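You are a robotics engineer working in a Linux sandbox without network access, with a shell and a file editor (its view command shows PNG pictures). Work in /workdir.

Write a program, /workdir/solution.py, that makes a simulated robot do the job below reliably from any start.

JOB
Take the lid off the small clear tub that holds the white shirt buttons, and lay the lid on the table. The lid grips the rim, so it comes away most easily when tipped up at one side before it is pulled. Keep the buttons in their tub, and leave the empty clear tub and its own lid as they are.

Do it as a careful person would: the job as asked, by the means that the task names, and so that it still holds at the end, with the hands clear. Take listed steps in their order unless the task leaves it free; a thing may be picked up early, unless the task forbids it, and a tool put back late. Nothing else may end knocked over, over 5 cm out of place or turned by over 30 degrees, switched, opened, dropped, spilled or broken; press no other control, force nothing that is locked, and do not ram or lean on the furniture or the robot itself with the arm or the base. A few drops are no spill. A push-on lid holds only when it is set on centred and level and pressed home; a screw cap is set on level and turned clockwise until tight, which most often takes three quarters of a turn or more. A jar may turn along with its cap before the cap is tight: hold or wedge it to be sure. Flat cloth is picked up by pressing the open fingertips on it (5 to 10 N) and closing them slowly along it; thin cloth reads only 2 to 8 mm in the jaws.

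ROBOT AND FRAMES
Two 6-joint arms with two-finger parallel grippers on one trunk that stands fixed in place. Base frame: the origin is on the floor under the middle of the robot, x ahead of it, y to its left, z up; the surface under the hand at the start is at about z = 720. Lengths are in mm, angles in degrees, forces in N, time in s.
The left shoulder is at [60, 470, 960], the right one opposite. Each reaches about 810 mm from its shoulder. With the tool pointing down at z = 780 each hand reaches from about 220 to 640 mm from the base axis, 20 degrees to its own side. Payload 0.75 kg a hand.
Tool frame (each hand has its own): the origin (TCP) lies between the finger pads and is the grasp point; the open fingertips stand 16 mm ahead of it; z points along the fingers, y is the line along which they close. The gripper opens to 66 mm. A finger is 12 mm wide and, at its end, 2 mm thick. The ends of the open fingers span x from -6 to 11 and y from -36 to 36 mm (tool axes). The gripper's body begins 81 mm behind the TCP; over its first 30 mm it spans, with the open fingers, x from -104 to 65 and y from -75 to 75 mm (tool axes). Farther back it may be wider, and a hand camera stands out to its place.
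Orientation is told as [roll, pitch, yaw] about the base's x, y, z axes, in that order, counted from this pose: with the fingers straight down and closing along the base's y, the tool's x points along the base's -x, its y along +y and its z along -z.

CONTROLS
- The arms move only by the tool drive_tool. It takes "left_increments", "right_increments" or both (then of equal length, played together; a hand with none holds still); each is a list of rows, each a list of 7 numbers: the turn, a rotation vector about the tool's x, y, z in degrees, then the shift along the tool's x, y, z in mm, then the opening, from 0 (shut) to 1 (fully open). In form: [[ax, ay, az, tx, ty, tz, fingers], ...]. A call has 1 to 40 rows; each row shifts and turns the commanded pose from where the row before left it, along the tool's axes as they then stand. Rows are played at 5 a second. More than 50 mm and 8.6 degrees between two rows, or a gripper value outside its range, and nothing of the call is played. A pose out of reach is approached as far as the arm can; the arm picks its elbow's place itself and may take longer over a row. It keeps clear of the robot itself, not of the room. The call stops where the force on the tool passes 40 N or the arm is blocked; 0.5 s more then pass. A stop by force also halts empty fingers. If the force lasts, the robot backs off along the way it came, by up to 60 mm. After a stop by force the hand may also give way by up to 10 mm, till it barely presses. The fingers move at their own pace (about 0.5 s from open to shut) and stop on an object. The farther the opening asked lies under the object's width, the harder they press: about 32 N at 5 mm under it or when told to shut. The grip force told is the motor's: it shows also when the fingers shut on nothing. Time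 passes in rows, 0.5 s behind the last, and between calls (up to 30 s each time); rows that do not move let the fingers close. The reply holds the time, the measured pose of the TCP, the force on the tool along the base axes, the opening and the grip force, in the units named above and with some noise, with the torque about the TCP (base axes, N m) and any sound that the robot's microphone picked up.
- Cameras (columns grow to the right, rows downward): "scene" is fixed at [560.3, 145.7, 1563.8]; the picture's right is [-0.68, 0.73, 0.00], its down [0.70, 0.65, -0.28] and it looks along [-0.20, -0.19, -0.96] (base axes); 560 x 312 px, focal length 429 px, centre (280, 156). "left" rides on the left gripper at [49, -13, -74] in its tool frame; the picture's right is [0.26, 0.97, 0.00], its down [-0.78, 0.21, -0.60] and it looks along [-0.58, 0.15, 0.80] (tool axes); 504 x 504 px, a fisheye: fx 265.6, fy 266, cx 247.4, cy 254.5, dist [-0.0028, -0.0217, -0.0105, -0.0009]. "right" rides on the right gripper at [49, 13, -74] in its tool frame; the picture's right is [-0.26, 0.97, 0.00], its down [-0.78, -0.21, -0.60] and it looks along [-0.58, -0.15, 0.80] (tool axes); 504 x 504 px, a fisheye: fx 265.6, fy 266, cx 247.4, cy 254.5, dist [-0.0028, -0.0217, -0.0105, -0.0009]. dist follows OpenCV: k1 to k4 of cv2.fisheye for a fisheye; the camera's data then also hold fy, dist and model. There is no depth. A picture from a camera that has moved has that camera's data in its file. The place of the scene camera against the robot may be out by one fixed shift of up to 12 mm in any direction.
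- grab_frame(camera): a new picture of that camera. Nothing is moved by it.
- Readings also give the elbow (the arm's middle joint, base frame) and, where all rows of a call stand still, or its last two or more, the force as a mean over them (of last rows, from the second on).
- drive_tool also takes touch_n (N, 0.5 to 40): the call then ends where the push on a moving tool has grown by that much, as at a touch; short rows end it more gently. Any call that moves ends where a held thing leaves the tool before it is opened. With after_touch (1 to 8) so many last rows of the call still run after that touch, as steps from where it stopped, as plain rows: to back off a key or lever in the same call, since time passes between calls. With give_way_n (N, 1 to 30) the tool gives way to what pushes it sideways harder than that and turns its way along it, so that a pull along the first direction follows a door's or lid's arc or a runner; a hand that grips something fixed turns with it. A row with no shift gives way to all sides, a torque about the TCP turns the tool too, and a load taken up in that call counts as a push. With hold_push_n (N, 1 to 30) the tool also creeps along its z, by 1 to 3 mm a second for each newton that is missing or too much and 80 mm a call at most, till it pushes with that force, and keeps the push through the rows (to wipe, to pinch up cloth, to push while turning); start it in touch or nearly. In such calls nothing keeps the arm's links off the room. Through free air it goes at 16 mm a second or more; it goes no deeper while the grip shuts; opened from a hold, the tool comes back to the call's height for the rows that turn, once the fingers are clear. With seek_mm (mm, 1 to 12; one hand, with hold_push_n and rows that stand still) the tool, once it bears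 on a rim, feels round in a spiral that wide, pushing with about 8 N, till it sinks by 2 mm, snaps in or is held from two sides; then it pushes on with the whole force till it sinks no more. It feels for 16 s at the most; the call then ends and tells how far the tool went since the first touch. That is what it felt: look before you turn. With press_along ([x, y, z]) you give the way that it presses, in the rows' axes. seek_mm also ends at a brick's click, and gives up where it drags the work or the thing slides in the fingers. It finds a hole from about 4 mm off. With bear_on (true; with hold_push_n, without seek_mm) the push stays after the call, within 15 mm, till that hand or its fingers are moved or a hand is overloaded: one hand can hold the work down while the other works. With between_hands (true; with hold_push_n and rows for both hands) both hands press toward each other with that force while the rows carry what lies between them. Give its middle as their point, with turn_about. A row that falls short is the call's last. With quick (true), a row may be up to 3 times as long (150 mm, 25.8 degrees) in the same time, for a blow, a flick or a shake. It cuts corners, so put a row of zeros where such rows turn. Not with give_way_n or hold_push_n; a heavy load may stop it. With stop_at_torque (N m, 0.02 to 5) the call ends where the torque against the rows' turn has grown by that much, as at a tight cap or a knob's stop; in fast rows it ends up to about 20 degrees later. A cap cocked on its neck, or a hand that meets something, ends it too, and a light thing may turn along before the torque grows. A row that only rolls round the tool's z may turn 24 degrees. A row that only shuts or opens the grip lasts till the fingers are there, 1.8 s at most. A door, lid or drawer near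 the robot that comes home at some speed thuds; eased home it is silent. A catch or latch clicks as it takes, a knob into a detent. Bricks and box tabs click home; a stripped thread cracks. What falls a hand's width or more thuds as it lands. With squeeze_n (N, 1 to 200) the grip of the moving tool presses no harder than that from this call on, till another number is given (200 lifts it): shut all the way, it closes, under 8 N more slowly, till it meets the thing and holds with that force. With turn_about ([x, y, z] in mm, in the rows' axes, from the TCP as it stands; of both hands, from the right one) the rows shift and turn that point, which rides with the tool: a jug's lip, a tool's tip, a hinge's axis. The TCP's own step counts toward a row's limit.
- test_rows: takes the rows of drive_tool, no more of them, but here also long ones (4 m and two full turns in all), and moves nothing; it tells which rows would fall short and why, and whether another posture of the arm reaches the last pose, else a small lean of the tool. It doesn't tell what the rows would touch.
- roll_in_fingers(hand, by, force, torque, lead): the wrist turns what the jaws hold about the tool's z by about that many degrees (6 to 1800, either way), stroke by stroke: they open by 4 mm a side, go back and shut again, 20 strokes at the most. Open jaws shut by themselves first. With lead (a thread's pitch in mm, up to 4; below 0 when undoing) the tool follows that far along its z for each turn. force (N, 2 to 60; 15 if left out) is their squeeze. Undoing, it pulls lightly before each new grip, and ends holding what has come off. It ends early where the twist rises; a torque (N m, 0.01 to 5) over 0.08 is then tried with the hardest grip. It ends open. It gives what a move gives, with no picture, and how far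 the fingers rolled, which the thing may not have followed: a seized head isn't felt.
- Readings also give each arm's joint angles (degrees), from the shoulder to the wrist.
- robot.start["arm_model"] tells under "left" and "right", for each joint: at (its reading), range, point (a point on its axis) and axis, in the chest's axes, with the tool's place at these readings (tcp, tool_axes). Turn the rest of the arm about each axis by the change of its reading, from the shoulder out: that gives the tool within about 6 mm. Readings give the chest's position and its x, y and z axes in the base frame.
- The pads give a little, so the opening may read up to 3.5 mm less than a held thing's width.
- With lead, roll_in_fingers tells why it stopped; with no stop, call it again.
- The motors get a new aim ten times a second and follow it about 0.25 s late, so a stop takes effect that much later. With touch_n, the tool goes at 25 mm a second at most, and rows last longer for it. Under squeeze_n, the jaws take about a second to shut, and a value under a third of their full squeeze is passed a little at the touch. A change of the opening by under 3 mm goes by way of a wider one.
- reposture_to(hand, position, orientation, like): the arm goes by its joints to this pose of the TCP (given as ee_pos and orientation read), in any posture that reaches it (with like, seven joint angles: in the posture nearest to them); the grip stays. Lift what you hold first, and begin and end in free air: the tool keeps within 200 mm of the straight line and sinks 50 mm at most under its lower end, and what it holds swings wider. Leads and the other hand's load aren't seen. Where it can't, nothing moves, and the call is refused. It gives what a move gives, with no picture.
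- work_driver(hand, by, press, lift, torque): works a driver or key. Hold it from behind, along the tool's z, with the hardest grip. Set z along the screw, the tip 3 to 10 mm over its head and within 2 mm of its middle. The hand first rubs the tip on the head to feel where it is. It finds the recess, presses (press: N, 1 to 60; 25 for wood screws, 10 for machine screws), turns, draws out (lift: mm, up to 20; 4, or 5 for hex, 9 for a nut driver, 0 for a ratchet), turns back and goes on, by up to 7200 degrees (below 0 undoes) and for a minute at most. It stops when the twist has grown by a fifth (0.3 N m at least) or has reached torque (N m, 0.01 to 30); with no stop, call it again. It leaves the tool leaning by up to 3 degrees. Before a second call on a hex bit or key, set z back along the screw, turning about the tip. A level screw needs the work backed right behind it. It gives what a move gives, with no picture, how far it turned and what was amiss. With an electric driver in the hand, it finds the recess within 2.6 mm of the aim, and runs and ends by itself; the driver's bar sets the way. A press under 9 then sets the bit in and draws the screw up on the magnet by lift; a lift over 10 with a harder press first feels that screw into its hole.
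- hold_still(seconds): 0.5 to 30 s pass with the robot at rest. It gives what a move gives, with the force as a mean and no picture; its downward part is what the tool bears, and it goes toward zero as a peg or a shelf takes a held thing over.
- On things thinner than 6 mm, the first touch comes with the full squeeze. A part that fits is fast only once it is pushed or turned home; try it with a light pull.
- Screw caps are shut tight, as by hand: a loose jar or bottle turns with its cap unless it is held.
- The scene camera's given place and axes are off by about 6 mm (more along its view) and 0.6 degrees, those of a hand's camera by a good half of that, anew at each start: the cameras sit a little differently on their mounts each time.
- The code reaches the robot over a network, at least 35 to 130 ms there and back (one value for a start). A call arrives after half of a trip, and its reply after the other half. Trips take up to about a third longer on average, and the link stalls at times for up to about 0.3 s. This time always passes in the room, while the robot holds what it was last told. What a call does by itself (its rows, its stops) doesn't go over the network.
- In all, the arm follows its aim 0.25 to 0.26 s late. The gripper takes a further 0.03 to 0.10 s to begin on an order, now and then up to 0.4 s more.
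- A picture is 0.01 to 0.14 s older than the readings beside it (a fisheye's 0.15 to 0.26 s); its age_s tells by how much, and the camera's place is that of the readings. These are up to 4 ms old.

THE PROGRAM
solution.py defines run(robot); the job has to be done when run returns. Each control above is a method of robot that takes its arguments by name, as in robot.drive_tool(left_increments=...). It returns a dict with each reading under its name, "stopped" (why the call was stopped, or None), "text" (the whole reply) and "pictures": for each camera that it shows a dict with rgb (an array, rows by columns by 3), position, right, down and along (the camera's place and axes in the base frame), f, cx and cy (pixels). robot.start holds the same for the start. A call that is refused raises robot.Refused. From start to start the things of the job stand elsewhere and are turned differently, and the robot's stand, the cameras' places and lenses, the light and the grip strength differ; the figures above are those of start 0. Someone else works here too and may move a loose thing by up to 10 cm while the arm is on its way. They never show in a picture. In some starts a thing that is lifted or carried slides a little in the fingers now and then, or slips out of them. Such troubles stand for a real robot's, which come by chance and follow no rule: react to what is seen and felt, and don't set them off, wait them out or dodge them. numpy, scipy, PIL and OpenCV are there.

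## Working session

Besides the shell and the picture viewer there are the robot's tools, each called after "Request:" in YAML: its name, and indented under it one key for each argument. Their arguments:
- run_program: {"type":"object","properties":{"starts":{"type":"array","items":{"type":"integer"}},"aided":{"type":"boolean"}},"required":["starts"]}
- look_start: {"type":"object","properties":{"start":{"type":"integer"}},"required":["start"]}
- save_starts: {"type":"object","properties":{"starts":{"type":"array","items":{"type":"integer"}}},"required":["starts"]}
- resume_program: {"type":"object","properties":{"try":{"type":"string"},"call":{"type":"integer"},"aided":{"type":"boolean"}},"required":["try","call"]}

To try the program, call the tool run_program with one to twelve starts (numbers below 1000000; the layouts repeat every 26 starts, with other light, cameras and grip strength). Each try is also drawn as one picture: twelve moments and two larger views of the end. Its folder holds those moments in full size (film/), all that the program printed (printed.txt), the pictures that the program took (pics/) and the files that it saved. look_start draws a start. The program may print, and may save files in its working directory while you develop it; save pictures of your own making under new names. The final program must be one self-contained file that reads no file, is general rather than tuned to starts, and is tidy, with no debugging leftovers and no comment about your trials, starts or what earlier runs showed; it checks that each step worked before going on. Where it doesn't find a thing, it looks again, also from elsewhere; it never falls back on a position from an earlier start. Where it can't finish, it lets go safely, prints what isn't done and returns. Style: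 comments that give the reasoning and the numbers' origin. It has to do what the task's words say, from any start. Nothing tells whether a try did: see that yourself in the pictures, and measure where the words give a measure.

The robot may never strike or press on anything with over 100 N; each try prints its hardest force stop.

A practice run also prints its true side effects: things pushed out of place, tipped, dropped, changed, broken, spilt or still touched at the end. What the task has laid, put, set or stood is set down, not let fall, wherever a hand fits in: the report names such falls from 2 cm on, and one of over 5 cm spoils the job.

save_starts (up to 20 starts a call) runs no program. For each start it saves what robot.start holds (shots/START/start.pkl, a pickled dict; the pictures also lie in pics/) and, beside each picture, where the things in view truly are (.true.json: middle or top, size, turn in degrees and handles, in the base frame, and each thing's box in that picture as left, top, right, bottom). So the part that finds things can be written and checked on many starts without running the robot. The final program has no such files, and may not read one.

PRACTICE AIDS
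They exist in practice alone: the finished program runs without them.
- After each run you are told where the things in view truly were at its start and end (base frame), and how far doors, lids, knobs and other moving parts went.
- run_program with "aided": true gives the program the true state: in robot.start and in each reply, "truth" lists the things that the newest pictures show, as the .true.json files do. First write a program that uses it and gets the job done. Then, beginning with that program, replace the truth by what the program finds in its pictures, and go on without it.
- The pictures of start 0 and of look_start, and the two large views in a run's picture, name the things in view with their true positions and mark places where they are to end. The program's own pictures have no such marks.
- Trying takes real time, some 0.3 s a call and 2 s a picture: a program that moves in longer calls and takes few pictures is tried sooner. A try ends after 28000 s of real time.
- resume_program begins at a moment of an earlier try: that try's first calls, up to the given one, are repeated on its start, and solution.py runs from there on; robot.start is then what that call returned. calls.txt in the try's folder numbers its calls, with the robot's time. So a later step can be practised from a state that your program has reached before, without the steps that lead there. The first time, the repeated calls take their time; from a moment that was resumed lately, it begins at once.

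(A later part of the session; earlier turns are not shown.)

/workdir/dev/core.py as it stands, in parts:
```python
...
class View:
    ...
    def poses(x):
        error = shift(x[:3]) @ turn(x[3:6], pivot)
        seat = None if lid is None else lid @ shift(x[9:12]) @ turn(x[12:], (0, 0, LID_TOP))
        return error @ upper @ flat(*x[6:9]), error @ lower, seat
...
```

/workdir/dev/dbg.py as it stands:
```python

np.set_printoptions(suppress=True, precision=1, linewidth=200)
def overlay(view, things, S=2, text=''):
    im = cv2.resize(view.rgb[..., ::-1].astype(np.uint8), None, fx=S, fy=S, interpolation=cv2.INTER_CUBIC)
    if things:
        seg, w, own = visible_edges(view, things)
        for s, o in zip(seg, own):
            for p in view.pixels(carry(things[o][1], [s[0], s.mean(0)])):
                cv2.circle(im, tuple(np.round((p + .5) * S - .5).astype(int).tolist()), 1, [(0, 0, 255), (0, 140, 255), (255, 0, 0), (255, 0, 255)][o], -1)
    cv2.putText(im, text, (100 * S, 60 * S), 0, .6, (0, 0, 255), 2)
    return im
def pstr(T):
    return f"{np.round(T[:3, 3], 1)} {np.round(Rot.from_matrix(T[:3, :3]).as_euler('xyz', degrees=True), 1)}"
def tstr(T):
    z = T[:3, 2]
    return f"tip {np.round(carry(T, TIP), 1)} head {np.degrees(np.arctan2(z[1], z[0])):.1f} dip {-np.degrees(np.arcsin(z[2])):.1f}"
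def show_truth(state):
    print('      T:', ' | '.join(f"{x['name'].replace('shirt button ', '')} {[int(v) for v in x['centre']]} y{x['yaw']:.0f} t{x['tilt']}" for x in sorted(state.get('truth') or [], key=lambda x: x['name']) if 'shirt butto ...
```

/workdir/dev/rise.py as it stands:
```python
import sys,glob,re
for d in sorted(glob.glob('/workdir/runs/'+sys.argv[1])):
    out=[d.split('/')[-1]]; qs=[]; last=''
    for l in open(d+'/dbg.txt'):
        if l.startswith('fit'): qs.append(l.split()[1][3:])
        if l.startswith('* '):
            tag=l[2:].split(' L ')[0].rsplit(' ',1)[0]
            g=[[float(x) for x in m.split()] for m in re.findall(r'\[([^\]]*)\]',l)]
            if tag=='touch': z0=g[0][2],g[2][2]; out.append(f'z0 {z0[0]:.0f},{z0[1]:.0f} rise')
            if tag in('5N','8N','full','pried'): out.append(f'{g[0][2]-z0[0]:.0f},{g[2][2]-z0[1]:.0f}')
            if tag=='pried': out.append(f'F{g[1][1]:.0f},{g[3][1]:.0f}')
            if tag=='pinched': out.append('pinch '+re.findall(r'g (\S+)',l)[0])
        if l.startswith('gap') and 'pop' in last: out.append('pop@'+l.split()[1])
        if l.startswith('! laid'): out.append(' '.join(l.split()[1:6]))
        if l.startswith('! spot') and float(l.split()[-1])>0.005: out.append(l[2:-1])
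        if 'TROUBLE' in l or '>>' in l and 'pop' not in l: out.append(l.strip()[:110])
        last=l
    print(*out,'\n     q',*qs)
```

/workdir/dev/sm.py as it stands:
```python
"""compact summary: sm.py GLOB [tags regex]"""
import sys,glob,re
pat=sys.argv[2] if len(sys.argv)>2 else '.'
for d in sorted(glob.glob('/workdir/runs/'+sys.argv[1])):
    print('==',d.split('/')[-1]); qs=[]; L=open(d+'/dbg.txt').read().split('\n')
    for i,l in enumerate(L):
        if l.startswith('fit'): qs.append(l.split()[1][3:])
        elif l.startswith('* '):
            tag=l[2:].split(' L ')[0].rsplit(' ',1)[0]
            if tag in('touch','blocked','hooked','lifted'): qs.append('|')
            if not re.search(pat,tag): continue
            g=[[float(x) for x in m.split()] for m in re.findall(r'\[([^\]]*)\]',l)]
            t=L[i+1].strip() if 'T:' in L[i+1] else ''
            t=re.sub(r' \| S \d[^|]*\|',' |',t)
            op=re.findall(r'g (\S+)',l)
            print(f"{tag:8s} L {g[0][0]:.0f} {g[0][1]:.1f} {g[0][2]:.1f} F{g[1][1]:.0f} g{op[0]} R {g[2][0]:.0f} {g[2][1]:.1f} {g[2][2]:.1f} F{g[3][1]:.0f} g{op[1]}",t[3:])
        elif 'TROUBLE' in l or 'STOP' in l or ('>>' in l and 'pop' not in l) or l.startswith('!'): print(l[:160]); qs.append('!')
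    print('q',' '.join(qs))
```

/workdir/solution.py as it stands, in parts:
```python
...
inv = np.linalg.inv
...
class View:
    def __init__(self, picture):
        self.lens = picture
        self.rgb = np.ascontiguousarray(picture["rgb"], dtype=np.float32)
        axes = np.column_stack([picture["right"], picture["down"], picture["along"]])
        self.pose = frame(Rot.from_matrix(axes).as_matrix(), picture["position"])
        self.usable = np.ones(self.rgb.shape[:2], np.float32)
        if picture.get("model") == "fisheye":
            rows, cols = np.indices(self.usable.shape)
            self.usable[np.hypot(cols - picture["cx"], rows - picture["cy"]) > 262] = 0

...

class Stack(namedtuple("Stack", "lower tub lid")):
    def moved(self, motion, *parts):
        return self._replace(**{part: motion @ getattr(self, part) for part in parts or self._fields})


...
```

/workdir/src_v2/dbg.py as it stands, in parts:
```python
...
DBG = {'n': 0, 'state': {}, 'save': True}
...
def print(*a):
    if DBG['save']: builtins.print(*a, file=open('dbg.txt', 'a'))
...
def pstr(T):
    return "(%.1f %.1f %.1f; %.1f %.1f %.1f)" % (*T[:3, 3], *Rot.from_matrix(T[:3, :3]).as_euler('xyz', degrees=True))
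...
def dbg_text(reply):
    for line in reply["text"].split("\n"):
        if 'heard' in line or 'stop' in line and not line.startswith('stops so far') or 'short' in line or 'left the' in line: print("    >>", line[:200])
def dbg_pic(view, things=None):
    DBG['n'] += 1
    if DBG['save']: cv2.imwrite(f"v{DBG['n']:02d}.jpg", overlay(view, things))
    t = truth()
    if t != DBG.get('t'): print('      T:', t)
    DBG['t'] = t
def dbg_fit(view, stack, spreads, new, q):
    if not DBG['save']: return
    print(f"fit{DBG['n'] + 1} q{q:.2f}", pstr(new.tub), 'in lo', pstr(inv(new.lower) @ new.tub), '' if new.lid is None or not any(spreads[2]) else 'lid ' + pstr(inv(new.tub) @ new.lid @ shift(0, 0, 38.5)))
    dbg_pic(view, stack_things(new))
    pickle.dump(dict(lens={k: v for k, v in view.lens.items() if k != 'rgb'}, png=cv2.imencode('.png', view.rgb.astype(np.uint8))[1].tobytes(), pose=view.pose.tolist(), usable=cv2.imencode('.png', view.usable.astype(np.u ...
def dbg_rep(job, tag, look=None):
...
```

```bash
cd /workdir/src; cat > a_geometry.py <<'E'
"""Take the lid off the tub of shirt buttons and lay it on the table.

The button tub stands on the lid of the empty tub, and both are wider than a gripper opens. Pressing
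the upper tub down would unseat the lower lid, so the work is shared like this:

1. Find the stack in an overview, then fit its outline in each hand's own camera.
2. Clamp the tub between the fingertips of both hands and lift it just clear of the lower lid.
3. Open the right jaws: one finger keeps the wall, the other tips that end of the lid up till it pops.
4. Set the tub back. The left hand hooks the loose lid, slides under it and pinches its panel.
5. Lay the lid on free table, look that it lies there and that the tub stands, and withdraw.

Lengths are in mm, angles in degrees and forces in N. Poses are 4 x 4 matrices in the base frame.
"""
import re
from collections import namedtuple

import cv2
import numpy as np
from numpy.linalg import inv, norm
from scipy.ndimage import gaussian_filter1d
from scipy.spatial.transform import Rotation as Rot

# ---------------------------------------------------------------------------------------- geometry

# Both tubs are of one make, measured in close-up pictures. Outlines are rounded rectangles, given
# as (half width, half length, corner radius). A tub's frame lies in the middle of its foot, with y
# along its length; a lid's frame is that of a tub that it would be closing.
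LID = (43.0, 58.0, 20.4)
FOOT = (31.8, 46.8, 13.2)
SHOULDER = (37.4, 52.4, 14.8)
LID_LOW, LID_TOP = 34.9, 41.7  # heights of the skirt's lower edge and of the lid's top
SHOULDER_Z, RIM_Z = 32.0, 40.0
TUB_HEIGHT = 42.0  # with its lid
TABLE_Z = 720.0  # from the description of the robot

FULL_OPENING = 66.0
TOOL_DOWN = np.diag([-1.0, 1.0, -1.0])  # the tool's axes at orientation [0, 0, 0]
# Corners of the open +y finger as the hand's camera sees it, and the middle of the fingers' ends,
# both in the tool frame.
FINGER_OUTLINE = np.array([[16.1, 48.7, -20], [9.0, 32.7, 16], [-1.35, 32.7, 16.2], [-20.2, 37.6, -40]])
TIP = np.array([3.8, 0.0, 16.0])


def unit(v):
    return v / np.maximum(norm(v, axis=-1, keepdims=True), 1e-9)


def frame(rot, at):
    T = np.eye(4)
    T[:3, :3], T[:3, 3] = rot, at
    return T


def shift(x, y, z):
    return frame(np.eye(3), (x, y, z))


def turn(rotvec, about=(0, 0, 0)):
    rot = Rot.from_rotvec(rotvec, degrees=True).as_matrix()
    return frame(rot, about - rot @ np.asarray(about, float))


def flat(x, y, yaw, z=0.0):
    return shift(x, y, z) @ turn([0, 0, yaw])


def carry(T, points):
    return np.asarray(points, float) @ T[:3, :3].T + T[:3, 3]


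def yaw_of(T):
    return np.degrees(np.arctan2(T[1, 0], T[0, 0]))


def angle_between(A, B):
    return np.degrees(Rot.from_matrix(A[:3, :3].T @ B[:3, :3]).magnitude())


def tool_pose(tip, heading, dip, roll=0.0, point=TIP):
    """The pose that puts `point` of the tool at `tip`. The fingers point along `heading` (from x)
    and `dip` below level; at roll 0 they close level."""
    h, d = np.radians([heading, dip])
    z = np.array([np.cos(h) * np.cos(d), np.sin(h) * np.cos(d), -np.sin(d)])
    y = np.array([-np.sin(h), np.cos(h), 0.0])
    return frame(np.column_stack([np.cross(y, z), y, z]), tip) @ turn([0, 0, roll]) @ inv(shift(*point))


def between(A, B, t):
    """The pose a share t of the way from A to B, with the fingertips on a straight line."""
    rotvec = Rot.from_matrix(A[:3, :3].T @ B[:3, :3]).as_rotvec()
    tip = (1 - t) * carry(A, TIP) + t * carry(B, TIP)
    return frame(A[:3, :3] @ Rot.from_rotvec(t * rotvec).as_matrix(), tip) @ shift(*-TIP)


# ------------------------------------------------------------------------- how the tubs should look

class View:
    """A picture, its camera, and a mask of the pixels that may be used."""

    def __init__(self, picture):
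        self.lens = picture
        self.rgb = np.ascontiguousarray(picture["rgb"], dtype=np.float32)
        axes = np.column_stack([picture["right"], picture["down"], picture["along"]])
        self.pose = frame(Rot.from_matrix(axes).as_matrix(), picture["position"])
        self.usable = np.ones(self.rgb.shape[:2], np.float32)
        if picture.get("model") == "fisheye":  # black outside a circle of about 265 px radius
            rows, cols = np.indices(self.usable.shape)
            self.usable[np.hypot(cols - picture["cx"], rows - picture["cy"]) > 262] = 0

    def pixels(self, points):
        lens = self.lens
        q = carry(inv(self.pose), points)
        if lens.get("model") == "fisheye":
            r = np.hypot(q[..., 0], q[..., 1]) + 1e-9
            angle = np.arctan2(r, q[..., 2])
            scale = angle * (1 + sum(k * angle ** (2 * i + 2) for i, k in enumerate(lens["dist"]))) / r
        else:
            scale = 1 / q[..., 2]
        focal = [lens["f"], lens.get("fy", lens["f"])]
        return q[..., :2] * scale[..., None] * focal + [lens["cx"], lens["cy"]]


def sample(image, pixels):
    places = pixels.reshape(len(pixels), -1, 2).astype(np.float32)
    return cv2.remap(image, places, None, cv2.INTER_LINEAR).reshape(pixels.shape[:-1] + image.shape[2:])


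def ring(shape, z, inset=0.0):
    """Points round a rounded rectangle, anticlockwise and about 10 mm apart."""
    a, b, r = shape
    centres = np.array([[1, 1], [-1, 1], [-1, -1], [1, -1], [1, 1]]) * [a - r, b - r]
    points = []
    for k in range(4):
        angles = np.radians(90 * k + np.linspace(0, 90, 5))
        arc = centres[k] + (r - inset) * np.c_[np.cos(angles), np.sin(angles)]
        side = np.linspace(arc[-1], arc[-1] + centres[k + 1] - centres[k], 8 if k % 2 else 5)
        points += [*arc, *side[1:-1]]
    return np.c_[points, np.full(len(points), z)]


TOP_RING, LOW_RING = ring(LID, LID_TOP), ring(LID, LID_LOW)
FOOT_RING, SHOULDER_RING = ring(FOOT, 0.0), ring(SHOULDER, SHOULDER_Z)
RIM_RING = ring(LID, RIM_Z, inset=3.0)  # the lid overhangs the rim by 3 mm


def links(points):
    return np.stack([points, np.roll(points, -1, 0)], 1)


def facing(low, high, eye):
    """Which panels of the wall between two rings face the eye, and where the wall turns away."""
    low, high = links(low), links(high)
    normal = np.cross(low[:, 1] - low[:, 0], high.mean(1) - low.mean(1))
    near = ((eye - low.mean(1)) * normal).sum(1) > 0
    return near, near != np.roll(near, 1)


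def lid_edges(eye):
    """Groups of (segments, weight). Silhouettes show best, and folds between two faces least."""
    near, sides = facing(LOW_RING, TOP_RING, eye)
    above, below = eye[2] > LID_TOP, eye[2] < LID_LOW
    top, low = links(TOP_RING), links(LOW_RING)
    return [(top[near], 0.4 if above else 1.0), (low[near], 0.6 if below else 1.0),
            (top[~near & above], 1.0), (low[~near & below], 0.6),
            (np.stack([LOW_RING[sides], TOP_RING[sides]], 1), 1.5)]


def tub_edges(eye):
    near, sides = facing(FOOT_RING, SHOULDER_RING, eye)
    low, rise = FOOT_RING[sides], (SHOULDER_RING - FOOT_RING)[sides] / 3
    walls = [(np.stack([low + k * rise, low + (k + 1) * rise], 1), 1.2) for k in range(3)]
    return [(links(FOOT_RING)[near], 0.8), (links(RIM_RING), 1.0)] + walls


PARTS = {"lid": (lid_edges, np.vstack([TOP_RING, LOW_RING])),
         "tub": (tub_edges, np.vstack([FOOT_RING, SHOULDER_RING]))}


def visible_edges(view, things):
    """Segments, their weights and their owners' indices, for things given as (kind, pose) from the
    top down: the milky plastic of each hides the edges of those after it."""
    found, hulls = [], []
    for index, (kind, pose) in enumerate(things):
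        edges, corners = PARTS[kind]
        for group, weight in edges(carry(inv(pose), view.pose[:3, 3])):
            for segment, middle in zip(group, view.pixels(carry(pose, group.mean(1)))):
                if all(cv2.pointPolygonTest(hull, tuple(middle), True) < -1 for hull in hulls):
                    found.append((segment, weight, index))
        hulls.append(cv2.convexHull(view.pixels(carry(pose, corners)).astype(np.float32)))
    return map(np.array, zip(*found))


E
cat > b_vision.py <<'E'
# ------------------------------------------------------------------- fitting outlines to a picture

STEP_PX = 0.5  # spacing of the samples across an edge
RNG = np.random.default_rng(0)

# A "match" is the share of an outline that lies on edges of the picture, less what chance gives.
# Clear plastic shows only part of its outline, so a right fit scores about 0.3 to 0.5, somewhat
# less in glare, while a stack fitted the wrong way round stays near 0.2.
SURE_MATCH, FAIR_MATCH = 0.28, 0.2


def edge_profiles(view, ends, reach):
    """For segments in the picture: their normals, the slope of the colour across them up to `reach`
    pixels off, and where it is usable. Averaging along a segment lifts faint edges out of the grain."""
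    along = ends[:, 1] - ends[:, 0]
    normal = unit(along)[:, ::-1] * [-1, 1]
    offsets = np.arange(-reach, reach + 0.01, STEP_PX)
    places = (ends[:, None, None, 0] + np.linspace(0, 1, 12)[:, None, None] * along[:, None, None]
              + offsets[:, None] * normal[:, None, None])
    slope = gaussian_filter1d(sample(view.rgb, places).mean(1), 0.9 / STEP_PX, axis=1, order=1) / STEP_PX
    return normal, slope, sample(view.usable, places).min(1) > 0.99


def edge_evidence(slope, usable):
    """Peaks of the slope. They level off above 1.3 grey levels a pixel, about the grain, so that the
    faint edges of the plastic count as much as the strong ones behind it."""
    size = norm(slope, axis=-1) / np.sqrt(3)
    peak = (size >= np.roll(size, 1, 1)) & (size > np.roll(size, -1, 1)) & usable
    return peak * size ** 2 / (size ** 2 + 1.3 ** 2)


def fit_edges(view, outline, x, spread, reach, evidence):
    """Better the parameters x of an outline by up to `reach` pixels; return (match, x).

    outline(x) gives a function from parameters to the segments' pixels, and the segments' weights.
    `spread` is the expected size of each parameter, and 0 holds it fixed."""
    place, weights = outline(x)
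    ends = place(x)
    normal, slope, usable = edge_profiles(view, ends, reach + 4)
    if not usable.any():
        return 0.0, x
    weights = weights * np.clip(norm(ends[:, 1] - ends[:, 0], axis=1) / 8, 0, 1)  # short ones are noisy
    marks = evidence(slope, usable)
    rows, middle = np.arange(len(ends)), (marks.shape[1] - 1) / 2
    # Linearised, a change u of the parameters only moves each segment along its profile, so
    # thousands of changes can be scored by looking them up.
    free = np.flatnonzero(spread)
    basis, offset = np.diag(spread)[free], x[free] / spread[free]
    jac = np.array([((place(x + 0.01 * d) - ends).mean(1) * normal).sum(1) / 0.01 for d in basis])
    effect = (jac * weights) @ jac.T / weights.sum()

    def score(u, blur):
        sigma = blur / STEP_PX
        table = np.minimum(gaussian_filter1d(marks, sigma, axis=1) * sigma * np.sqrt(2 * np.pi), 1)
        table = np.where(usable, table - table[usable].mean(), 0)
        at = np.clip(middle + u @ jac / STEP_PX, 0, 2 * middle - 1e-6)
        k = at.astype(int)
        value = table[rows, k] * (k + 1 - at) + table[rows, k + 1] * (at - k)
        return value @ weights - 0.25 * ((u + offset) ** 2).sum(-1)

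    def jitter(px, count):
        """Random changes that move the outline by about px pixels."""
        cov = inv(effect / px ** 2 + np.eye(len(free)) * max(1, 4 / px))
        return RNG.standard_normal((count, len(free))) @ np.linalg.cholesky(cov).T

    # The many parallel edges make false peaks, so a swarm is narrowed down instead of one guess.
    swarm = np.vstack([np.zeros(len(free)), jitter(reach / 4, 2400)])
    for px in np.geomspace(max(reach / 10, 0.6), reach / 40, 12):
        best = swarm[np.argsort(-score(swarm, np.clip(1.5 * px, 1.0, 2.5)))[:20]]
        swarm = np.vstack([best, np.repeat(best, 30, 0) + jitter(px, 600)])
    values = score(swarm, 1.0)
    seen = max(weights @ usable[:, int(middle)], 0.5 * weights.sum())
    return values.max() / seen, x + swarm[values.argmax()] @ basis


def search_edges(view, outline, spread, count, evidence=edge_evidence):
    """Fit from `count` shifted guesses, coarse to fine, keeping fewer each round; return (match, x)."""
    spread = np.array(spread, float)
    shifts = np.isin(np.arange(len(spread)), (0, 1, 2, 6, 7))  # of the whole and of the upper tub
    guesses = RNG.uniform(-1.7, 1.7, (count, len(spread))) * spread * shifts
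    guesses[0] = 0
    for reach, keep in ((24, count // 4 + 2), (12, 3), (8, 2), (5, 1), (3, 1)):
        fits = [fit_edges(view, outline, x, spread, reach, evidence) for x in guesses]
        fits.sort(key=lambda fit: -fit[0])
        guesses = [x for _, x in fits[:keep]]
    return fits[0]


def fit_mount(view, tool, opening):
    """How far a hand's camera sits from its given place (tool axes), from where it sees its fingers."""
    corners = FINGER_OUTLINE - [0, (FULL_OPENING - opening) / 2, 0]
    segments = np.vstack([links(a + np.linspace(0.12, 0.88, 4)[:, None] * (b - a))[:-1]
                          for finger in (corners, (corners * [1, -1, 1])[::-1])
                          for a, b in zip(finger, finger[1:])])

    def outline(_):
        return (lambda x: view.pixels(carry(tool, segments - x))), np.full(len(segments), 3.0)

    def dark_to_light(slope, usable):
        return edge_evidence(np.maximum(slope, 0) / 5, usable)

    return search_edges(view, outline, [4, 4, 4], 8, dark_to_light)[1]  # the mount's stated error


def mask_fingers(view, tool, opening):
    roots = [[-25, 60, -55], [20, 62, -50]]  # where a finger leaves the picture
    corners = np.vstack([FINGER_OUTLINE, roots]) - [0, (FULL_OPENING - opening) / 2, 0]
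    for side in (1, -1):
        points = np.vstack([np.linspace(a, b, 8) for a, b in links(corners * [1, side, 1])])
        polygon = np.round(view.pixels(carry(tool, points))).astype(np.int32)
        cv2.fillPoly(view.usable, [polygon], 0)
        cv2.polylines(view.usable, [polygon], True, 0, 7)


class Stack(namedtuple("Stack", "lower tub lid")):
    """Poses of the empty tub, of the button tub on it, and of the latter's lid (None once it is off)."""

    def moved(self, motion):
        return Stack(*(motion @ pose for pose in self))

    def things(self):
        things = [("lid", self.lid), ("tub", self.tub), ("lid", self.lower), ("tub", self.lower)]
        return [(kind, pose) for kind, pose in things if pose is not None]


def loose(mm, degrees):
    """The spread of a pose that may be off in every way."""
    return np.array([mm, mm, mm, degrees, degrees, degrees], float)


def sliding(mm, degrees):
    """The spread of a thing that can only slide on what it stands on."""
    return np.array([mm, mm, 0, 0, 0, degrees], float)


def motion_of(x, about):
    return shift(*x[:3]) @ turn(x[3:6], about)


def fit_things(view, things, spread):
    def outline(x):
        segments, weights, owners = visible_edges(view, things(x))

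        def place(x):
            T = np.array([pose for _, pose in things(x)])[owners]
            return view.pixels(segments @ T[:, :3, :3].transpose(0, 2, 1) + T[:, None, :3, 3])
        return place, weights
    return search_edges(view, outline, spread, count=int(2 * spread[0]))


def fit_stack(view, stack, whole, tub, lid):
    """Fit the stack, given the spreads of the whole, of the tub on it and of the lid on the tub."""
    def posed(x):
        error = motion_of(x[:6], stack.tub[:3, 3])
        slide = error @ stack.tub @ motion_of(x[6:12], (0, 0, TUB_HEIGHT / 2)) @ inv(stack.tub)
        return Stack(error @ stack.lower, slide @ stack.tub,
                     None if stack.lid is None else slide @ stack.lid @ motion_of(x[12:], (0, 0, LID_TOP)))
    match, x = fit_things(view, lambda x: posed(x).things(), np.r_[whole, tub, lid])
    dbg_fit(view, stack, (whole, tub, lid), posed(x), match)  # dbg
    return match, posed(x)


def shows_lid(view, lid):
    """Whether a lid lies level within a few centimetres of this pose."""
    def things(x):
        return [("lid", lid @ motion_of(x, (0, 0, LID_TOP)))]
    match, x = fit_things(view, things, [12, 12, 3, 1.5, 1.5, 6])  # dbg
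    dbg_pic(view, things(x)); print("! laid", round(match, 2), x)  # dbg
    return match > SURE_MATCH  # dbg
    return fit_things(view, things, [12, 12, 3, 1.5, 1.5, 6])[0] > SURE_MATCH


# ----------------------------------------------------------------------------- searching the table

CELL = 2.0  # mm: about one pixel of the scene camera
YAWS = np.arange(-90, 90, 5)


def grid(xs, ys, z=0.0):
    cells = np.meshgrid(np.arange(*xs, CELL), np.arange(*ys, CELL), [z], indexing="ij")
    return np.stack(cells, -1)[:, :, 0]


def top_view(view, points):
    """The colours at a grid of points, and which of the points are in the picture."""
    pixels = view.pixels(points)
    seen = cv2.erode(sample(view.usable, pixels), np.ones((3, 3))) > 0.99
    return sample(cv2.GaussianBlur(view.rgb, None, 0.7), pixels), seen


def edge_field(colour, seen):
    """Edges as complex numbers of size 0 to 1. Their angle is doubled, so that it does not matter
    which side is the lighter."""
    gx, gy = np.gradient(colour, axis=(0, 1))
    doubled = ((gx + 1j * gy) ** 2).mean(-1)
    return seen * doubled / (np.abs(doubled) + 2.5 ** 2)  # 2.5 grey levels a cell is just above the grain


def unlike_table(colour, seen):
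    """What is darker than a shadow on the white table (under 58 %) or differently coloured."""
    table = np.percentile(colour[seen], 65, axis=0) if seen.any() else 0
    ratio = np.log((colour + 10) / (table + 10))
    return seen & ((ratio.mean(-1) < -0.55) | (np.ptp(ratio, axis=-1) > 0.3))


def beyond_lid(points):
    """How far points lie outside the lid's outline, and the direction of its normal there."""
    a, b, r = LID
    out = np.sign(points[..., :2]) * np.maximum(np.abs(points[..., :2]) - [a - r, b - r], 0)
    return norm(out, axis=-1) - r, np.arctan2(out[..., 1], out[..., 0])


def correlate(field, template):
    return sum(cv2.filter2D(np.float32(part(field)), -1, part(template), borderType=cv2.BORDER_CONSTANT)
               for part in (np.real, np.imag))


def rim_scores(field):
    """How well each of the lid's four sides lies on edges, by [yaw, side, x, y]."""
    scores = []
    for yaw in YAWS:
        distance, normal = beyond_lid(carry(flat(0, 0, -yaw), grid((-72, 73), (-72, 73))))
        band = np.exp(-0.5 * ((distance + 2) / 2.5) ** 2 + 2j * (normal + np.radians(yaw)))  # skirt and rim
        sides = [band * (np.round(normal / np.pi * 2) % 4 == k) for k in range(4)]
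        scores.append([correlate(field, side / np.abs(side).sum()) for side in sides])
    return np.array(scores)


def find_lids(view, z):
    """Likely poses of a level lid whose frame is at height z, within the arms' reach, the best first.
    Edges within 10 mm of anything dark or coloured do not count, which leaves out the mixed buttons."""
    points = grid((200, 780), (-400, 480), z + LID_TOP)
    colour, seen = top_view(view, points)
    pale = cv2.dilate(unlike_table(colour, seen).astype(np.uint8), np.ones((11, 11))) == 0
    sides = rim_scores(edge_field(colour, seen & pale))
    scores = (sides.mean(1) + sides.min(1)) / 2  # all four sides have to show
    found = []
    while scores.max() > SURE_MATCH and len(found) < 4:
        k, i, j = np.unravel_index(scores.argmax(), scores.shape)
        found.append(flat(*points[i, j, :2], YAWS[k], z))
        print("cand", scores.max().round(2), pstr(found[-1]))  # dbg
        alike = np.abs((YAWS - YAWS[k] + 90) % 180 - 90) < 40
        scores[alike[:, None, None] & (norm(points - points[i, j], axis=-1) < 50)] = 0
    return found


def find_lower(view, upper):
    """The likeliest pose of the empty tub under a button tub at `upper`."""
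    local = grid((-130, 131), (-130, 131))
    eye = carry(inv(upper), view.pose[:3, 3])
    # The upper lid's own edges are left out, and what shows through it counts half.
    distance = beyond_lid(local + (eye - local) * TUB_HEIGHT / eye[2])[0]
    weight = np.select([distance > 4, distance < -16], [1, 0.5])
    scores = rim_scores(weight * edge_field(*top_view(view, carry(upper, local)))).mean(1)
    for score, yaw in zip(scores, YAWS):
        score *= beyond_lid(carry(flat(0, 0, -yaw), local))[0] < -5  # it must bear the upper tub's middle
    k, i, j = np.unravel_index(scores.argmax(), scores.shape)
    return upper @ flat(*local[i, j, :2], YAWS[k], -TUB_HEIGHT)


def bare_table(view, middle):
    """Whether the table is bare on a patch the size of the lid, with 7 to 17 mm to spare all round."""
    colour, seen = top_view(view, grid((-150, 150), (-175, 175)) + [*middle, TABLE_Z])
    taken = unlike_table(colour, seen) | ~seen | (np.abs(edge_field(colour, seen)) > 0.8)
    print("! spot", middle, taken[50:-50, 50:-50].mean().round(3))  # dbg
    return taken[50:-50, 50:-50].mean() < 0.04  # the outer 100 mm only serve to tell the table's colour


E
cat > c_arm.py <<'E'
# ---------------------------------------------------------------------------------------- the arms

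class Trouble(Exception):
    """A step did not work."""


class Arm:
    """One arm, steered so that its readings, not its commands, arrive where they are wanted.

    The joints are soft and have friction, so a command has to lead the wanted pose by a lag that
    depends on the way each joint turns, and by the wind-up that a wanted push takes."""

    # Command less reading of each joint while its angle falls (first row) and rises, measured in free
    # air. The second joint bears the arm's weight, hence its large lag. `follow` refines these.
    LAG = np.array([[-0.15, -2.8, 0, -0.9, -0.15, -0.35, -0.25], [0.13, -0.2, 0, 0.2, 0.4, 0.45, 0.3]])
    # N m per radian of the six moving joints, from the force readings against their deflection.
    STIFFNESS = np.array([155, 195, 210, 78, 45, 10.4])

    def __init__(self, robot, hand, state):
        self.robot, self.hand, self.state = robot, hand, state
        model, chest = state["arm_model"][hand], np.array(state["chest position"])
        self.zero, self.limits = np.array(model["at"]), np.array(model["range"])
        self.points, self.axes = np.array(model["point"]) + chest, np.array(model["axis"])
        self.tool = frame(Rot.from_matrix(np.array(model["tool_axes"]).T).as_matrix(), model["tcp"] + chest)
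        self.joints = np.flatnonzero(norm(self.axes, axis=1) > 0.5)  # one of the seven is a dummy
        self.rest = self.angles
        self.lag = self.LAG.copy()
        self.command, self.gap, self.force = self.pose, FULL_OPENING, np.zeros(3)
        self.aim = self.way = None  # joint angles at the end of the last plan, and how they last turned
        self.mount = None
        # The readings are off by up to 6 degrees, differently for each arm and posture. The camera
        # shares that error with the fingers, so each arm works from the stack as it last saw it itself.
        self.stack = None

    def read(self, name):
        return np.array(self.state[f"{self.hand}_{name}"], float)

    @property
    def pose(self):
        rot = Rot.from_euler("xyz", self.read("orientation"), degrees=True).as_matrix()
        return frame(rot @ TOOL_DOWN, self.read("ee_pos"))

    @property
    def angles(self):
        """The joint angles at which the arm's model agrees with the pose that is read."""
        return self.solve(self.pose, self.read("joint angles"))[0]

    def forward(self, q):
        """The tool's pose, and its shift and turn per radian of each joint."""
        T, points, axes = np.eye(4), [], []
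        for j in self.joints:
            points.append(carry(T, self.points[j]))
            axes.append(T[:3, :3] @ self.axes[j])
            T = T @ turn(self.axes[j] * (q[j] - self.zero[j]), self.points[j])
        T = T @ self.tool
        return T, np.cross(axes, T[:3, 3] - points), np.array(axes)

    def solve(self, pose, seed):
        """Joint angles near `seed` for a pose, and the miss that remains (a radian counts 200 mm)."""
        q = np.array(seed, float)
        for _ in range(60):
            T, shifts, turns = self.forward(q)
            miss = np.r_[(pose - T)[:3, 3], 200 * Rot.from_matrix(pose[:3, :3] @ T[:3, :3].T).as_rotvec()]
            if norm(miss) < 0.02:
                break
            jac = np.hstack([shifts, 200 * turns])
            step = np.degrees(np.linalg.solve(jac @ jac.T + 25 * np.eye(6), jac @ miss))
            q[self.joints] += step * min(1, 15 / np.abs(step).max())
            q = np.clip(q, *self.limits.T)
        return q, norm(miss)

    def windup(self, q, force):
        """How far each joint's command must lead for the fingertips to push with this force."""
        T, shifts, turns = self.forward(q)
        torques = (shifts @ force + turns @ np.cross(T[:3, :3] @ TIP, force)) / 1000
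        lead = np.zeros(7)
        lead[self.joints] = np.degrees(torques / self.STIFFNESS)
        return lead

    def lead(self, q, lag, force):
        return self.forward(q + lag + self.windup(q, force))[0]

    def plan(self, poses, force=None, gaps=None):
        """Steps (command, gap) that take the hand through the poses while its push goes over to `force`."""
        q = anchor = self.angles
        lag = self.solve(self.command, q)[0] - q - self.windup(q, self.force)
        forces = np.linspace(self.force, self.force if force is None else force, len(poses) + 1)
        gaps = [self.gap, *([self.gap] * len(poses) if gaps is None else gaps)]
        way, steps = np.zeros(7), []
        for k, pose in enumerate(poses):
            target, miss = self.solve(pose, q)
            if miss > 3:
                raise Trouble(f"the {self.hand} hand cannot reach where it is needed")
            moved = np.abs(target - anchor) > 0.04  # a joint that all but stands keeps its lag
            before, way = way, np.where(moved, np.sign(target - anchor), way)
            anchor = np.where(moved, target, anchor)
            lag = np.select([way < 0, way > 0], self.lag, lag)
            if not steps or way[1] != before[1]:  # take up the slack before moving on
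                steps.append((self.lead(q, lag, forces[k]), gaps[k]))
            q = target
            steps.append((self.lead(q, lag, forces[k + 1]), gaps[k + 1]))
        self.force, self.aim, self.way = forces[-1], q, way
        return steps

    def stand(self, force, rows=6):
        """Steps that change the push on the spot. Each joint is left in the middle of its friction,
        for at either end of it the arm creeps on."""
        q, forces = self.angles, np.linspace(self.force, force, rows + 1)
        self.force = forces[-1]
        return [(self.lead(q, self.lag.mean(0), push), self.gap) for push in forces]

    def rest_there(self):
        drive({self: self.stand(self.force, rows=1)})

    def grip(self, gap, rows=1, **options):
        drive({self: [(self.command, gap)] * rows}, **options)

    def follow(self, poses, learn=True, force=None, gaps=None):
        """Move through the poses. In free air (`learn`), what the joints miss corrects their lag."""
        drive({self: self.plan(poses, force, gaps)})
        if learn:
            self.lag += 0.8 * np.clip(self.aim - self.angles, -0.6, 0.6) * [self.way < 0, self.way > 0]

    def line(self, pose, mm, degrees=5):
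        """Poses from here to `pose`, at most so far apart. Each takes one row of 0.2 s."""
        start = self.pose
        way = norm(carry(pose, TIP) - carry(start, TIP))
        count = int(max(way / mm, angle_between(start, pose) / degrees)) + 1
        return [between(start, pose, (k + 1) / count) for k in range(count)]

    def glide(self, pose, mm=20, degrees=5, **options):
        self.follow(self.line(pose, mm, degrees), **options)

    def settle(self, pose, mm):
        """Glide, and once more if the miss is over a quarter of the lid's 3 mm overhang."""
        self.glide(pose, mm)
        if norm(carry(self.pose, TIP) - carry(pose, TIP)) > 0.8:
            self.glide(pose, mm)

    def rows_to(self, command, gap, count):
        start, rows = self.command, []
        for k in range(count):
            pose = between(start, command, (k + 1) / count)
            step = inv(self.command) @ pose
            rotvec = Rot.from_matrix(step[:3, :3]).as_rotvec(degrees=True)
            rows.append(np.r_[rotvec, step[:3, 3], gap / FULL_OPENING].tolist())
            self.command, self.gap = pose, gap
        return rows

    def jump(self, pose, posture):
        """Go by the joints to a pose in free air, in the posture nearest to the given one."""
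        orientation = Rot.from_matrix(pose[:3, :3] @ TOOL_DOWN).as_euler("xyz", degrees=True)
        reply = self.robot.reposture_to(hand=self.hand, position=pose[:3, 3].tolist(),
                                        orientation=orientation.tolist(),
                                        like=self.solve(pose, posture)[0].tolist())
        self.command = pose
        take_in(reply, [self])

    def go_home(self):
        """Back away level, rise to where a move by the joints is safe, and go to where the arm began."""
        home = self.forward(self.rest)[0]
        rise = home[2, 3] - 30 - self.pose[2, 3]
        if rise > 0:
            self.glide(shift(*-50 * self.pose[:2, 2], 0) @ self.pose, mm=5, force=np.zeros(3), learn=False)
            self.glide(shift(0, 0, rise) @ self.pose, learn=False)
        self.jump(home, self.rest)
        self.grip(FULL_OPENING, squeeze_n=200)

    def look(self):
        """A view from the hand's camera, put right against the fingers, and with these masked."""
        reply = self.robot.grab_frame(camera=self.hand)
        self.state["truth"] = reply.get("truth")  # dbg
        listen(reply, self.state)
        view, tool, opening = View(reply["pictures"][self.hand]), self.pose, float(self.read("opening"))
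        if self.mount is None:
            self.mount = fit_mount(view, tool, opening)
            print("mount", self.mount)  # dbg
        view.pose = shift(*tool[:3, :3] @ self.mount) @ view.pose
        mask_fingers(view, tool, opening)
        return view


def listen(reply, state):
    """The lid pops as it lets go of the rim and snaps if it takes hold again. Loose, it sits only
    1.5 mm higher, which is too little to see for sure."""
    for line in reply["text"].splitlines():
        for sound in re.findall("pop|snap", line) if "heard" in line else []:
            state["lid_loose"] = sound == "pop"
    dbg_text(reply)  # dbg


def take_in(reply, arms):
    """Note the readings after a move of these arms, and raise Trouble if it was cut short."""
    arms[0].state.update(reply)
    listen(reply, arms[0].state)
    if reply["stopped"]:
        for arm in arms:
            arm.command, arm.force = arm.pose, np.zeros(3)
        raise Trouble(reply["stopped"])


def drive(plans, **options):
    """Play {arm: steps} together, within a row's 50 mm and 8.6 degrees and a call's 40 rows."""
    arms, rows = list(plans), {arm: [] for arm in plans}
    for k in range(max(map(len, plans.values()))):
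        steps = {arm: plan[min(k, len(plan) - 1)] for arm, plan in plans.items()}
        size = max(max(norm((command - arm.command)[:3, 3]) / 45, angle_between(command, arm.command) / 8)
                   for arm, (command, _) in steps.items())
        for arm, step in steps.items():
            rows[arm] += arm.rows_to(*step, count=int(size) + 1)
    for first in range(0, len(rows[arms[0]]), 40):
        call = {f"{arm.hand}_increments": rows[arm][first:first + 40] for arm in arms}
        take_in(arms[0].robot.drive_tool(**call, **options), arms)


E
cat > d_job.py <<'E'
# ----------------------------------------------------------------------------------------- the job

ATTEMPTS = 6
# Joint angles that choose the wrist's posture: in these, all of the work lies within the joints' ranges.
LEFT_POSTURE = [25, 55, 0, 61, 40, 55, -86]
RIGHT_POSTURE = [48, 54, 0, 84, 6, -30, -94]
# Clamping force of the first and later pries. Friction on the wall must outlast the lid's grip, which
# takes about 10 N, and the wall bears about 18 N.
CLAMP_FORCES = (11, 12, 13)
PROP_GAP = 34  # the left fingertips span the flat part of the end wall, so the tub cannot swivel
PRY_GAP = 8  # both right fingertips fit under the skirt
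STOP_GAP = 12  # the right fingertips cover the heights at which the lid's edge may arrive
HOOK_GAP = 30  # the upper finger passes well over the lid while the lower one is under it
LAY_DIP = 30  # keeps the gripper's body, 75 mm to either side, off the table
# Places for the lid, from the button tub: toward the robot, where the left hand reaches the table
# easily. The nearest leaves 50 mm between lid and tub.
SPOTS = [(x, y) for y in (10, 50, 90) for x in (-140, -170, -200)]


def wall_inset(z):
    """How far the wall, which leans out by 10 degrees, lies inside the lid's edge at height z."""
    return 10.3 - z * np.tan(np.radians(10))


def hook(y, z, gap=HOOK_GAP, dip=12):
    """The left hand with one finger above the other, the lower tip y outside the lid's edge and z above
    the tub's foot. The wrist is swung 7 degrees toward the robot to keep the shoulder off its limit."""
    return tool_pose([0, y, z], -90, dip, -90, TIP + [0, gap / 2, 0]) @ turn([0, -7, 0], TIP)


class Job:
    def __init__(self, robot):
        self.robot = robot
        self.state = dict(robot.start, lid_loose=False)  # the newest readings
        DBG["state"] = self.state  # dbg
        self.left, self.right = (Arm(robot, hand, self.state) for hand in ("left", "right"))
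        self.place = None  # the button tub as the overview shows it
        self.quarter, self.length = 0, 2 * LID[1]  # which sides the hands work on, and how far apart
        self.pries = 0
        self.spots = list(SPOTS)
        self.lifted = False  # whether the lid has left the tub

    def worked(self, step, *args):
        try:
            step(*args)
            return True
        except (Trouble, self.robot.Refused) as trouble:
            print(f"Setback: {trouble}")
            return False

    def edge(self, arm):
        """The frame under the lid's edge on this arm's side, at the tub's foot, with y to the left."""
        side = 1 if arm is self.left else -1
        return arm.stack.tub @ turn([0, 0, 90 * self.quarter]) @ shift(0, side * self.length / 2, 0)

    def inward(self, arm):
        return unit((arm.stack.tub - self.edge(arm))[:3, 3] * [1, 1, 0])

    def holding(self):
        """Shut jaws read about 2 mm on the lid's panel, 7 mm on its skirt, and 0 on nothing."""
        return self.left.gap == 0 and 0.8 < self.left.read("opening") < 10

    # ---- finding the tubs

    def scene(self):
        reply = self.robot.grab_frame(camera="scene")
        listen(reply, self.state)
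        return View(reply["pictures"]["scene"])

    def overviews(self):
        """Views of the table: as it is, with the arms out of the way, and from the hands."""
        yield self.scene()
        for arm, y in ((self.left, 350), (self.right, -350)):
            arm.go_home()
            arm.jump(frame(TOOL_DOWN, [330, y, TABLE_Z + 260]), arm.rest)
        yield self.scene()
        for arm, y in ((self.left, 250), (self.left, 50), (self.right, -200)):
            arm.jump(frame(TOOL_DOWN, [400, y, TABLE_Z + 260]), arm.rest)
            yield arm.look()

    def see(self, arm, whole, tub, guesses=None, least=FAIR_MATCH):
        """Fit the stack in this hand's camera, and return the guess that led to the best fit. Unless
        the match is sure, look again and search twice as widely."""
        lid = loose(2, 1.5) * self.state["lid_loose"]
        fits = []
        for wider, enough in ((1, SURE_MATCH), (2, least)):
            view = arm.look()
            fits += [(*fit_stack(view, guess, wider * whole, wider * tub, wider * lid), guess)
                     for guess in guesses or [arm.stack]]
            match, stack, guess = max(fits, key=lambda fit: fit[0])
            if match > enough:
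                arm.stack = stack
                return guess
        raise Trouble(f"the {arm.hand} camera does not show the tubs where they should be")

    def look_over(self, place, guesses):
        """From straight above, either outline of the stack could be the upper one: the left camera
        decides from 55 degrees. Its spread covers the errors of both cameras and of the readings."""
        self.left.jump(shift(*place[:3, 3]) @ tool_pose([0, 120, 100], -90, 55), LEFT_POSTURE)
        self.place = self.see(self.left, loose(14, 3), sliding(5, 3), guesses, least=SURE_MATCH).tub

    def locate(self):
        for view in self.overviews():
            tubs = find_lids(view, TABLE_Z + TUB_HEIGHT)
            guesses = [Stack(find_lower(view, tub), tub, tub) for tub in tubs]
            if any(self.worked(self.look_over, tub, guesses) for tub in tubs):
                return
        raise Trouble("the button tub is not to be seen")

    def find(self):
        """Bring both hands to within 60 mm of the tub. The spreads shrink with the way since the last
        look, over which the readings' error can have changed."""
        left, right = self.left, self.right
        self.locate()
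        self.quarter = int(np.round((-10 - yaw_of(self.place)) / 90))  # the sides facing left and right
        self.length = 2 * LID[1 - self.quarter % 2]
        left.glide(self.edge(left) @ tool_pose([0, 35, 30], -90, 30))
        self.see(left, loose(6, 2), sliding(2, 1.5))
        right.stack = left.stack.moved(self.place @ inv(left.stack.tub))
        right.jump(self.edge(right) @ tool_pose([-100, -57, 125], 45, 20, -90), RIGHT_POSTURE)
        self.see(right, loose(14, 3), sliding(1, 1))
        right.glide(self.edge(right) @ tool_pose([-45, -35, 55], 50, 20, -60))
        self.see(right, loose(6, 2), sliding(1, 1))

    # ---- loosening the lid

    def prop(self, clear):
        """The left fingertips side by side, `clear` off the wall, half way up to the skirt."""
        tip = [0, clear - wall_inset(16), 16]
        return self.edge(self.left) @ tool_pose(tip, -90, 30, 0, [-1.35, 0, 16])

    def lever(self, clear, z):
        """The right hand with its lower fingertip `clear` off the wall. It comes in at a slant, as its
        reach demands, and is rolled so that its jaws open upward along the leaning wall."""
        tip = [-3 - 0.3 * clear, wall_inset(z) - clear, z]
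        return self.edge(self.right) @ tool_pose(tip, 54, 13, -50, [-1.35, PRY_GAP / 2 + 1, 16])

    def approach(self):
        left, right = self.left, self.right
        left.glide(self.prop(14), mm=8)
        self.see(left, loose(4, 1.5), sliding(0.7, 0.7))
        left.grip(PROP_GAP)
        right.glide(self.lever(30, 22), mm=10)
        self.see(right, loose(4, 1.5), sliding(0.7, 0.7))
        right.grip(PRY_GAP)
        right.settle(self.lever(10, 17), mm=5)
        self.see(right, loose(2, 0.7), sliding(0.7, 0.7))
        # Each hand stops short by the fit's error, lest it push the tub away before the other is there.
        for arm, pose in ((left, self.prop(2.5)), (right, self.lever(2.5, 17))):
            arm.glide(shift(0, 0, 9) @ arm.pose, mm=1.2)  # learns the lag of a slow lift, to lift level
            arm.glide(shift(*-6 * self.inward(arm)) @ pose, mm=3)
            arm.settle(pose, mm=3)
            arm.rest_there()
        dbg_rep(self, "touch")  # dbg

    def pry(self):
        left, right = self.left, self.right
        inward = {arm: self.inward(arm) for arm in (left, right)}
        heights = {arm: arm.pose[2, 3] for arm in inward}
        # Soft arms sink as they press, so the tub is lifted as the clamp tightens and never bears on
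        # the lower lid. It also goes 4 mm toward that lid's middle, and 4 mm to the left, which the
        # hook will push it back by.
        aside = 2 * unit((left.stack.lower - left.stack.tub)[:2, 3]) - 2 * inward[left][:2]
        for lift, force in ((4, 5), (11, 8)):
            goals = {arm: shift(*aside, max(1, heights[arm] + lift - arm.pose[2, 3])) @ arm.pose
                     for arm in inward}
            drive({arm: arm.plan(arm.line(goals[arm], mm=1.2), force * inward[arm]) for arm in inward})
            dbg_rep(self, f"{force}N")  # dbg
        force = CLAMP_FORCES[min(self.pries, len(CLAMP_FORCES) - 1)]
        drive({arm: arm.stand(force * inward[arm]) for arm in inward})
        dbg_rep(self, "full", left)  # dbg
        self.pries += 1
        # Open in small steps so as not to flick the lid off, and after the pop on to 24 mm, so that the
        # skirt is past the rim and does not snap back. At 36 mm the finger is above the lid anyway.
        for gap in range(PRY_GAP + 4, 37, 4):
            right.grip(gap)
            print("gap", gap, right.read("opening"))  # dbg
            if self.state["lid_loose"]:
                right.grip(max(gap, 24))
                break
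        dbg_rep(self, "pried")  # dbg
        # As the hands part at 5 mm/s, the tapered tub slides down between them onto the lower lid.
        drive({arm: arm.stand(np.zeros(3)) for arm in inward})
        right.glide(shift(*-20 * inward[right]) @ right.pose, mm=1, learn=False)
        left.glide(shift(*-30 * inward[left]) @ left.pose, mm=4, learn=False)
        dbg_rep(self, "off")  # dbg
        if not self.state["lid_loose"]:
            raise Trouble("the lid did not come loose")

    # ---- lifting the lid off

    def watch(self, least=FAIR_MATCH):
        """Look at the stack anew with the right hand, from above the level of the lid."""
        self.right.glide(self.edge(self.right) @ tool_pose([-50, -35, 65], 50, 22, -90))
        self.right.grip(FULL_OPENING)
        self.see(self.right, loose(6, 2), sliding(5, 3), least=least)

    def backstop(self, clear):
        """The right fingertips at the height of the lid, `clear` off its edge."""
        return self.edge(self.right) @ tool_pose([3, -clear, 36], 54, 13, -50)

    def block(self):
        """A finger that slides under the loose lid drags it along, so the right hand stands in its way.
        14 mm off, it lets the far skirt get past the rim but leaves the tub itself alone."""
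        right = self.right
        self.watch()
        right.glide(self.backstop(25), mm=10)
        self.see(right, loose(4, 1.5), sliding(1.5, 1))
        right.grip(STOP_GAP)
        right.glide(self.backstop(14), mm=3)
        right.glide(self.backstop(1.5), mm=2)  # puts back a lid that has slid this way, out of the hook's reach
        dbg_rep(self, "nudged", right)  # dbg
        right.settle(self.backstop(14), mm=3)
        right.rest_there()
        dbg_rep(self, "blocked")  # dbg

    def take(self):
        left, right = self.left, self.right
        left.stack = right.stack.moved(left.stack.lower @ inv(right.stack.lower))
        left.glide(self.edge(left) @ hook(40, 55, dip=25))
        left.grip(HOOK_GAP)
        self.see(left, loose(12, 3), sliding(2.5, 2))  # rolling the wrist changes the readings' error
        left.settle(self.edge(left) @ hook(18, 27), mm=6)
        self.see(left, loose(4, 1.5), sliding(1.5, 1))
        # Touch the wall 8 mm under the skirt.
        edge = self.edge(left)
        left.settle(edge @ hook(0, 28), mm=3)
        left.glide(edge @ hook(-5.5, 28), mm=2, learn=False)
        dbg_rep(self, "under")  # dbg
        if not self.state["lid_loose"]:
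            raise Trouble("the lid has snapped back on")
        # Rise straight up. The light tub may cling to the fingertip up to about 50 mm, and the lid's
        # overhang stays on it up to about 70 mm, so between these the lid alone is hooked.
        left.glide(edge @ hook(-5.5, 57), mm=2, learn=False)
        dbg_rep(self, "hooked", left)  # dbg
        # Slide in. Were the tub still ahead of the finger, it would hold the hands over 10 mm apart.
        stop, goal = right.pose, edge @ hook(-30, 65, dip=9)
        left.glide(goal, mm=3, learn=False)
        dbg_rep(self, "half")  # dbg
        print("jam", ((goal - left.pose + right.pose - stop)[:3, 3] @ self.inward(left)).round(1))  # dbg
        if (goal - left.pose + right.pose - stop)[:3, 3] @ self.inward(left) > 5:
            self.unhook()
            raise Trouble("the tub came along with the lid")
        # Go on till the pads are on the panel, and bring the upper finger down while the lower stays.
        left.glide(edge @ hook(-42, 69, dip=8), mm=3)
        dbg_rep(self, "tipped")  # dbg
        gaps = (26, 22, 18, 14, 11)
        left.follow([edge @ hook(-42, 69, gap, dip=8) for gap in gaps], gaps=gaps)
        dbg_rep(self, "narrow", left)  # dbg
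        right.glide(shift(0, 0, 10) @ self.backstop(30), mm=5)  # the pinch swings the lid's far end up
        left.grip(0, rows=2, squeeze_n=12)  # ample for a lid of a few grams
        dbg_rep(self, "pinched")  # dbg
        if not self.holding() or left.read("opening") > 5:
            self.unhook()
            raise Trouble("the jaws did not shut on the lid's panel")
        self.lifted = True
        self.hold_up()
        dbg_rep(self, "lifted")  # dbg

    def hold_up(self):
        """Hold the lid over the tub, its far end some 40 mm above the rim."""
        pose = self.edge(self.left) @ hook(-42, 95, gap=6, dip=8)
        self.left.glide(shift(0, 0, (pose - self.left.pose)[2, 3]) @ self.left.pose, mm=6)
        self.left.glide(pose)

    def unhook(self):
        """Let the lid down onto the tub, and draw the finger out 10 mm above the rim."""
        left = self.left
        left.grip(HOOK_GAP, squeeze_n=200)
        left.glide(self.edge(left) @ hook(-4, 50), mm=3, learn=False)
        left.glide(self.edge(left) @ hook(20, 50), mm=3, learn=False)
        dbg_rep(self, "unhooked", left)  # dbg

    def put_back(self):
        self.hold_up()
        self.left.glide(self.edge(self.left) @ hook(-42, 78, gap=6, dip=8), mm=4)
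        self.unhook()

    # ---- laying it down

    def free_spot(self):
        """The shift from the tub's foot to a bare patch of the table that has not been tried yet."""
        view = self.scene()
        for spot in self.spots:
            if bare_table(view, self.place[:2, 3] + spot + [0, 10]):  # the lid follows the finger a little
                self.spots.remove(spot)
                return shift(*spot, -TUB_HEIGHT)
        raise Trouble("no free table is to be seen beside the tub")

    def lay(self):
        left = self.left
        offset = self.free_spot()
        spot = offset @ self.edge(left)
        # Carry it over, tilt it, and sink till its far edge is about to touch: 75 mm of the lid stand
        # out of the jaws, so that edge hangs 45 to 50 mm lower.
        left.glide(spot @ hook(-44, 140, gap=6))
        left.glide(spot @ hook(-44, 85, 6, LAY_DIP), mm=10)
        left.glide(spot @ hook(-44, 58, 6, LAY_DIP), mm=4)
        dbg_rep(self, "far edge down")  # dbg
        if not self.holding():
            raise Trouble("the lid has slipped out of the jaws")
        # Open while sinking on an arc about the far edge: the lid rides down on the lower finger.
        heights, gaps = np.linspace(58, 9, 18), np.linspace(8, 50, 18)
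        ys = np.sqrt((self.length - 24) ** 2 - heights ** 2) - self.length
        left.follow([spot @ hook(*step, LAY_DIP) for step in zip(ys, heights, gaps)], gaps=gaps, learn=False)
        dbg_rep(self, "lowered")  # dbg
        # Draw the finger out ever more steeply, so that the near edge slides off it and is not dragged.
        left.glide(spot @ hook(25, 9, 50, dip=58), mm=3, degrees=3, learn=False)
        dbg_rep(self, "out")  # dbg
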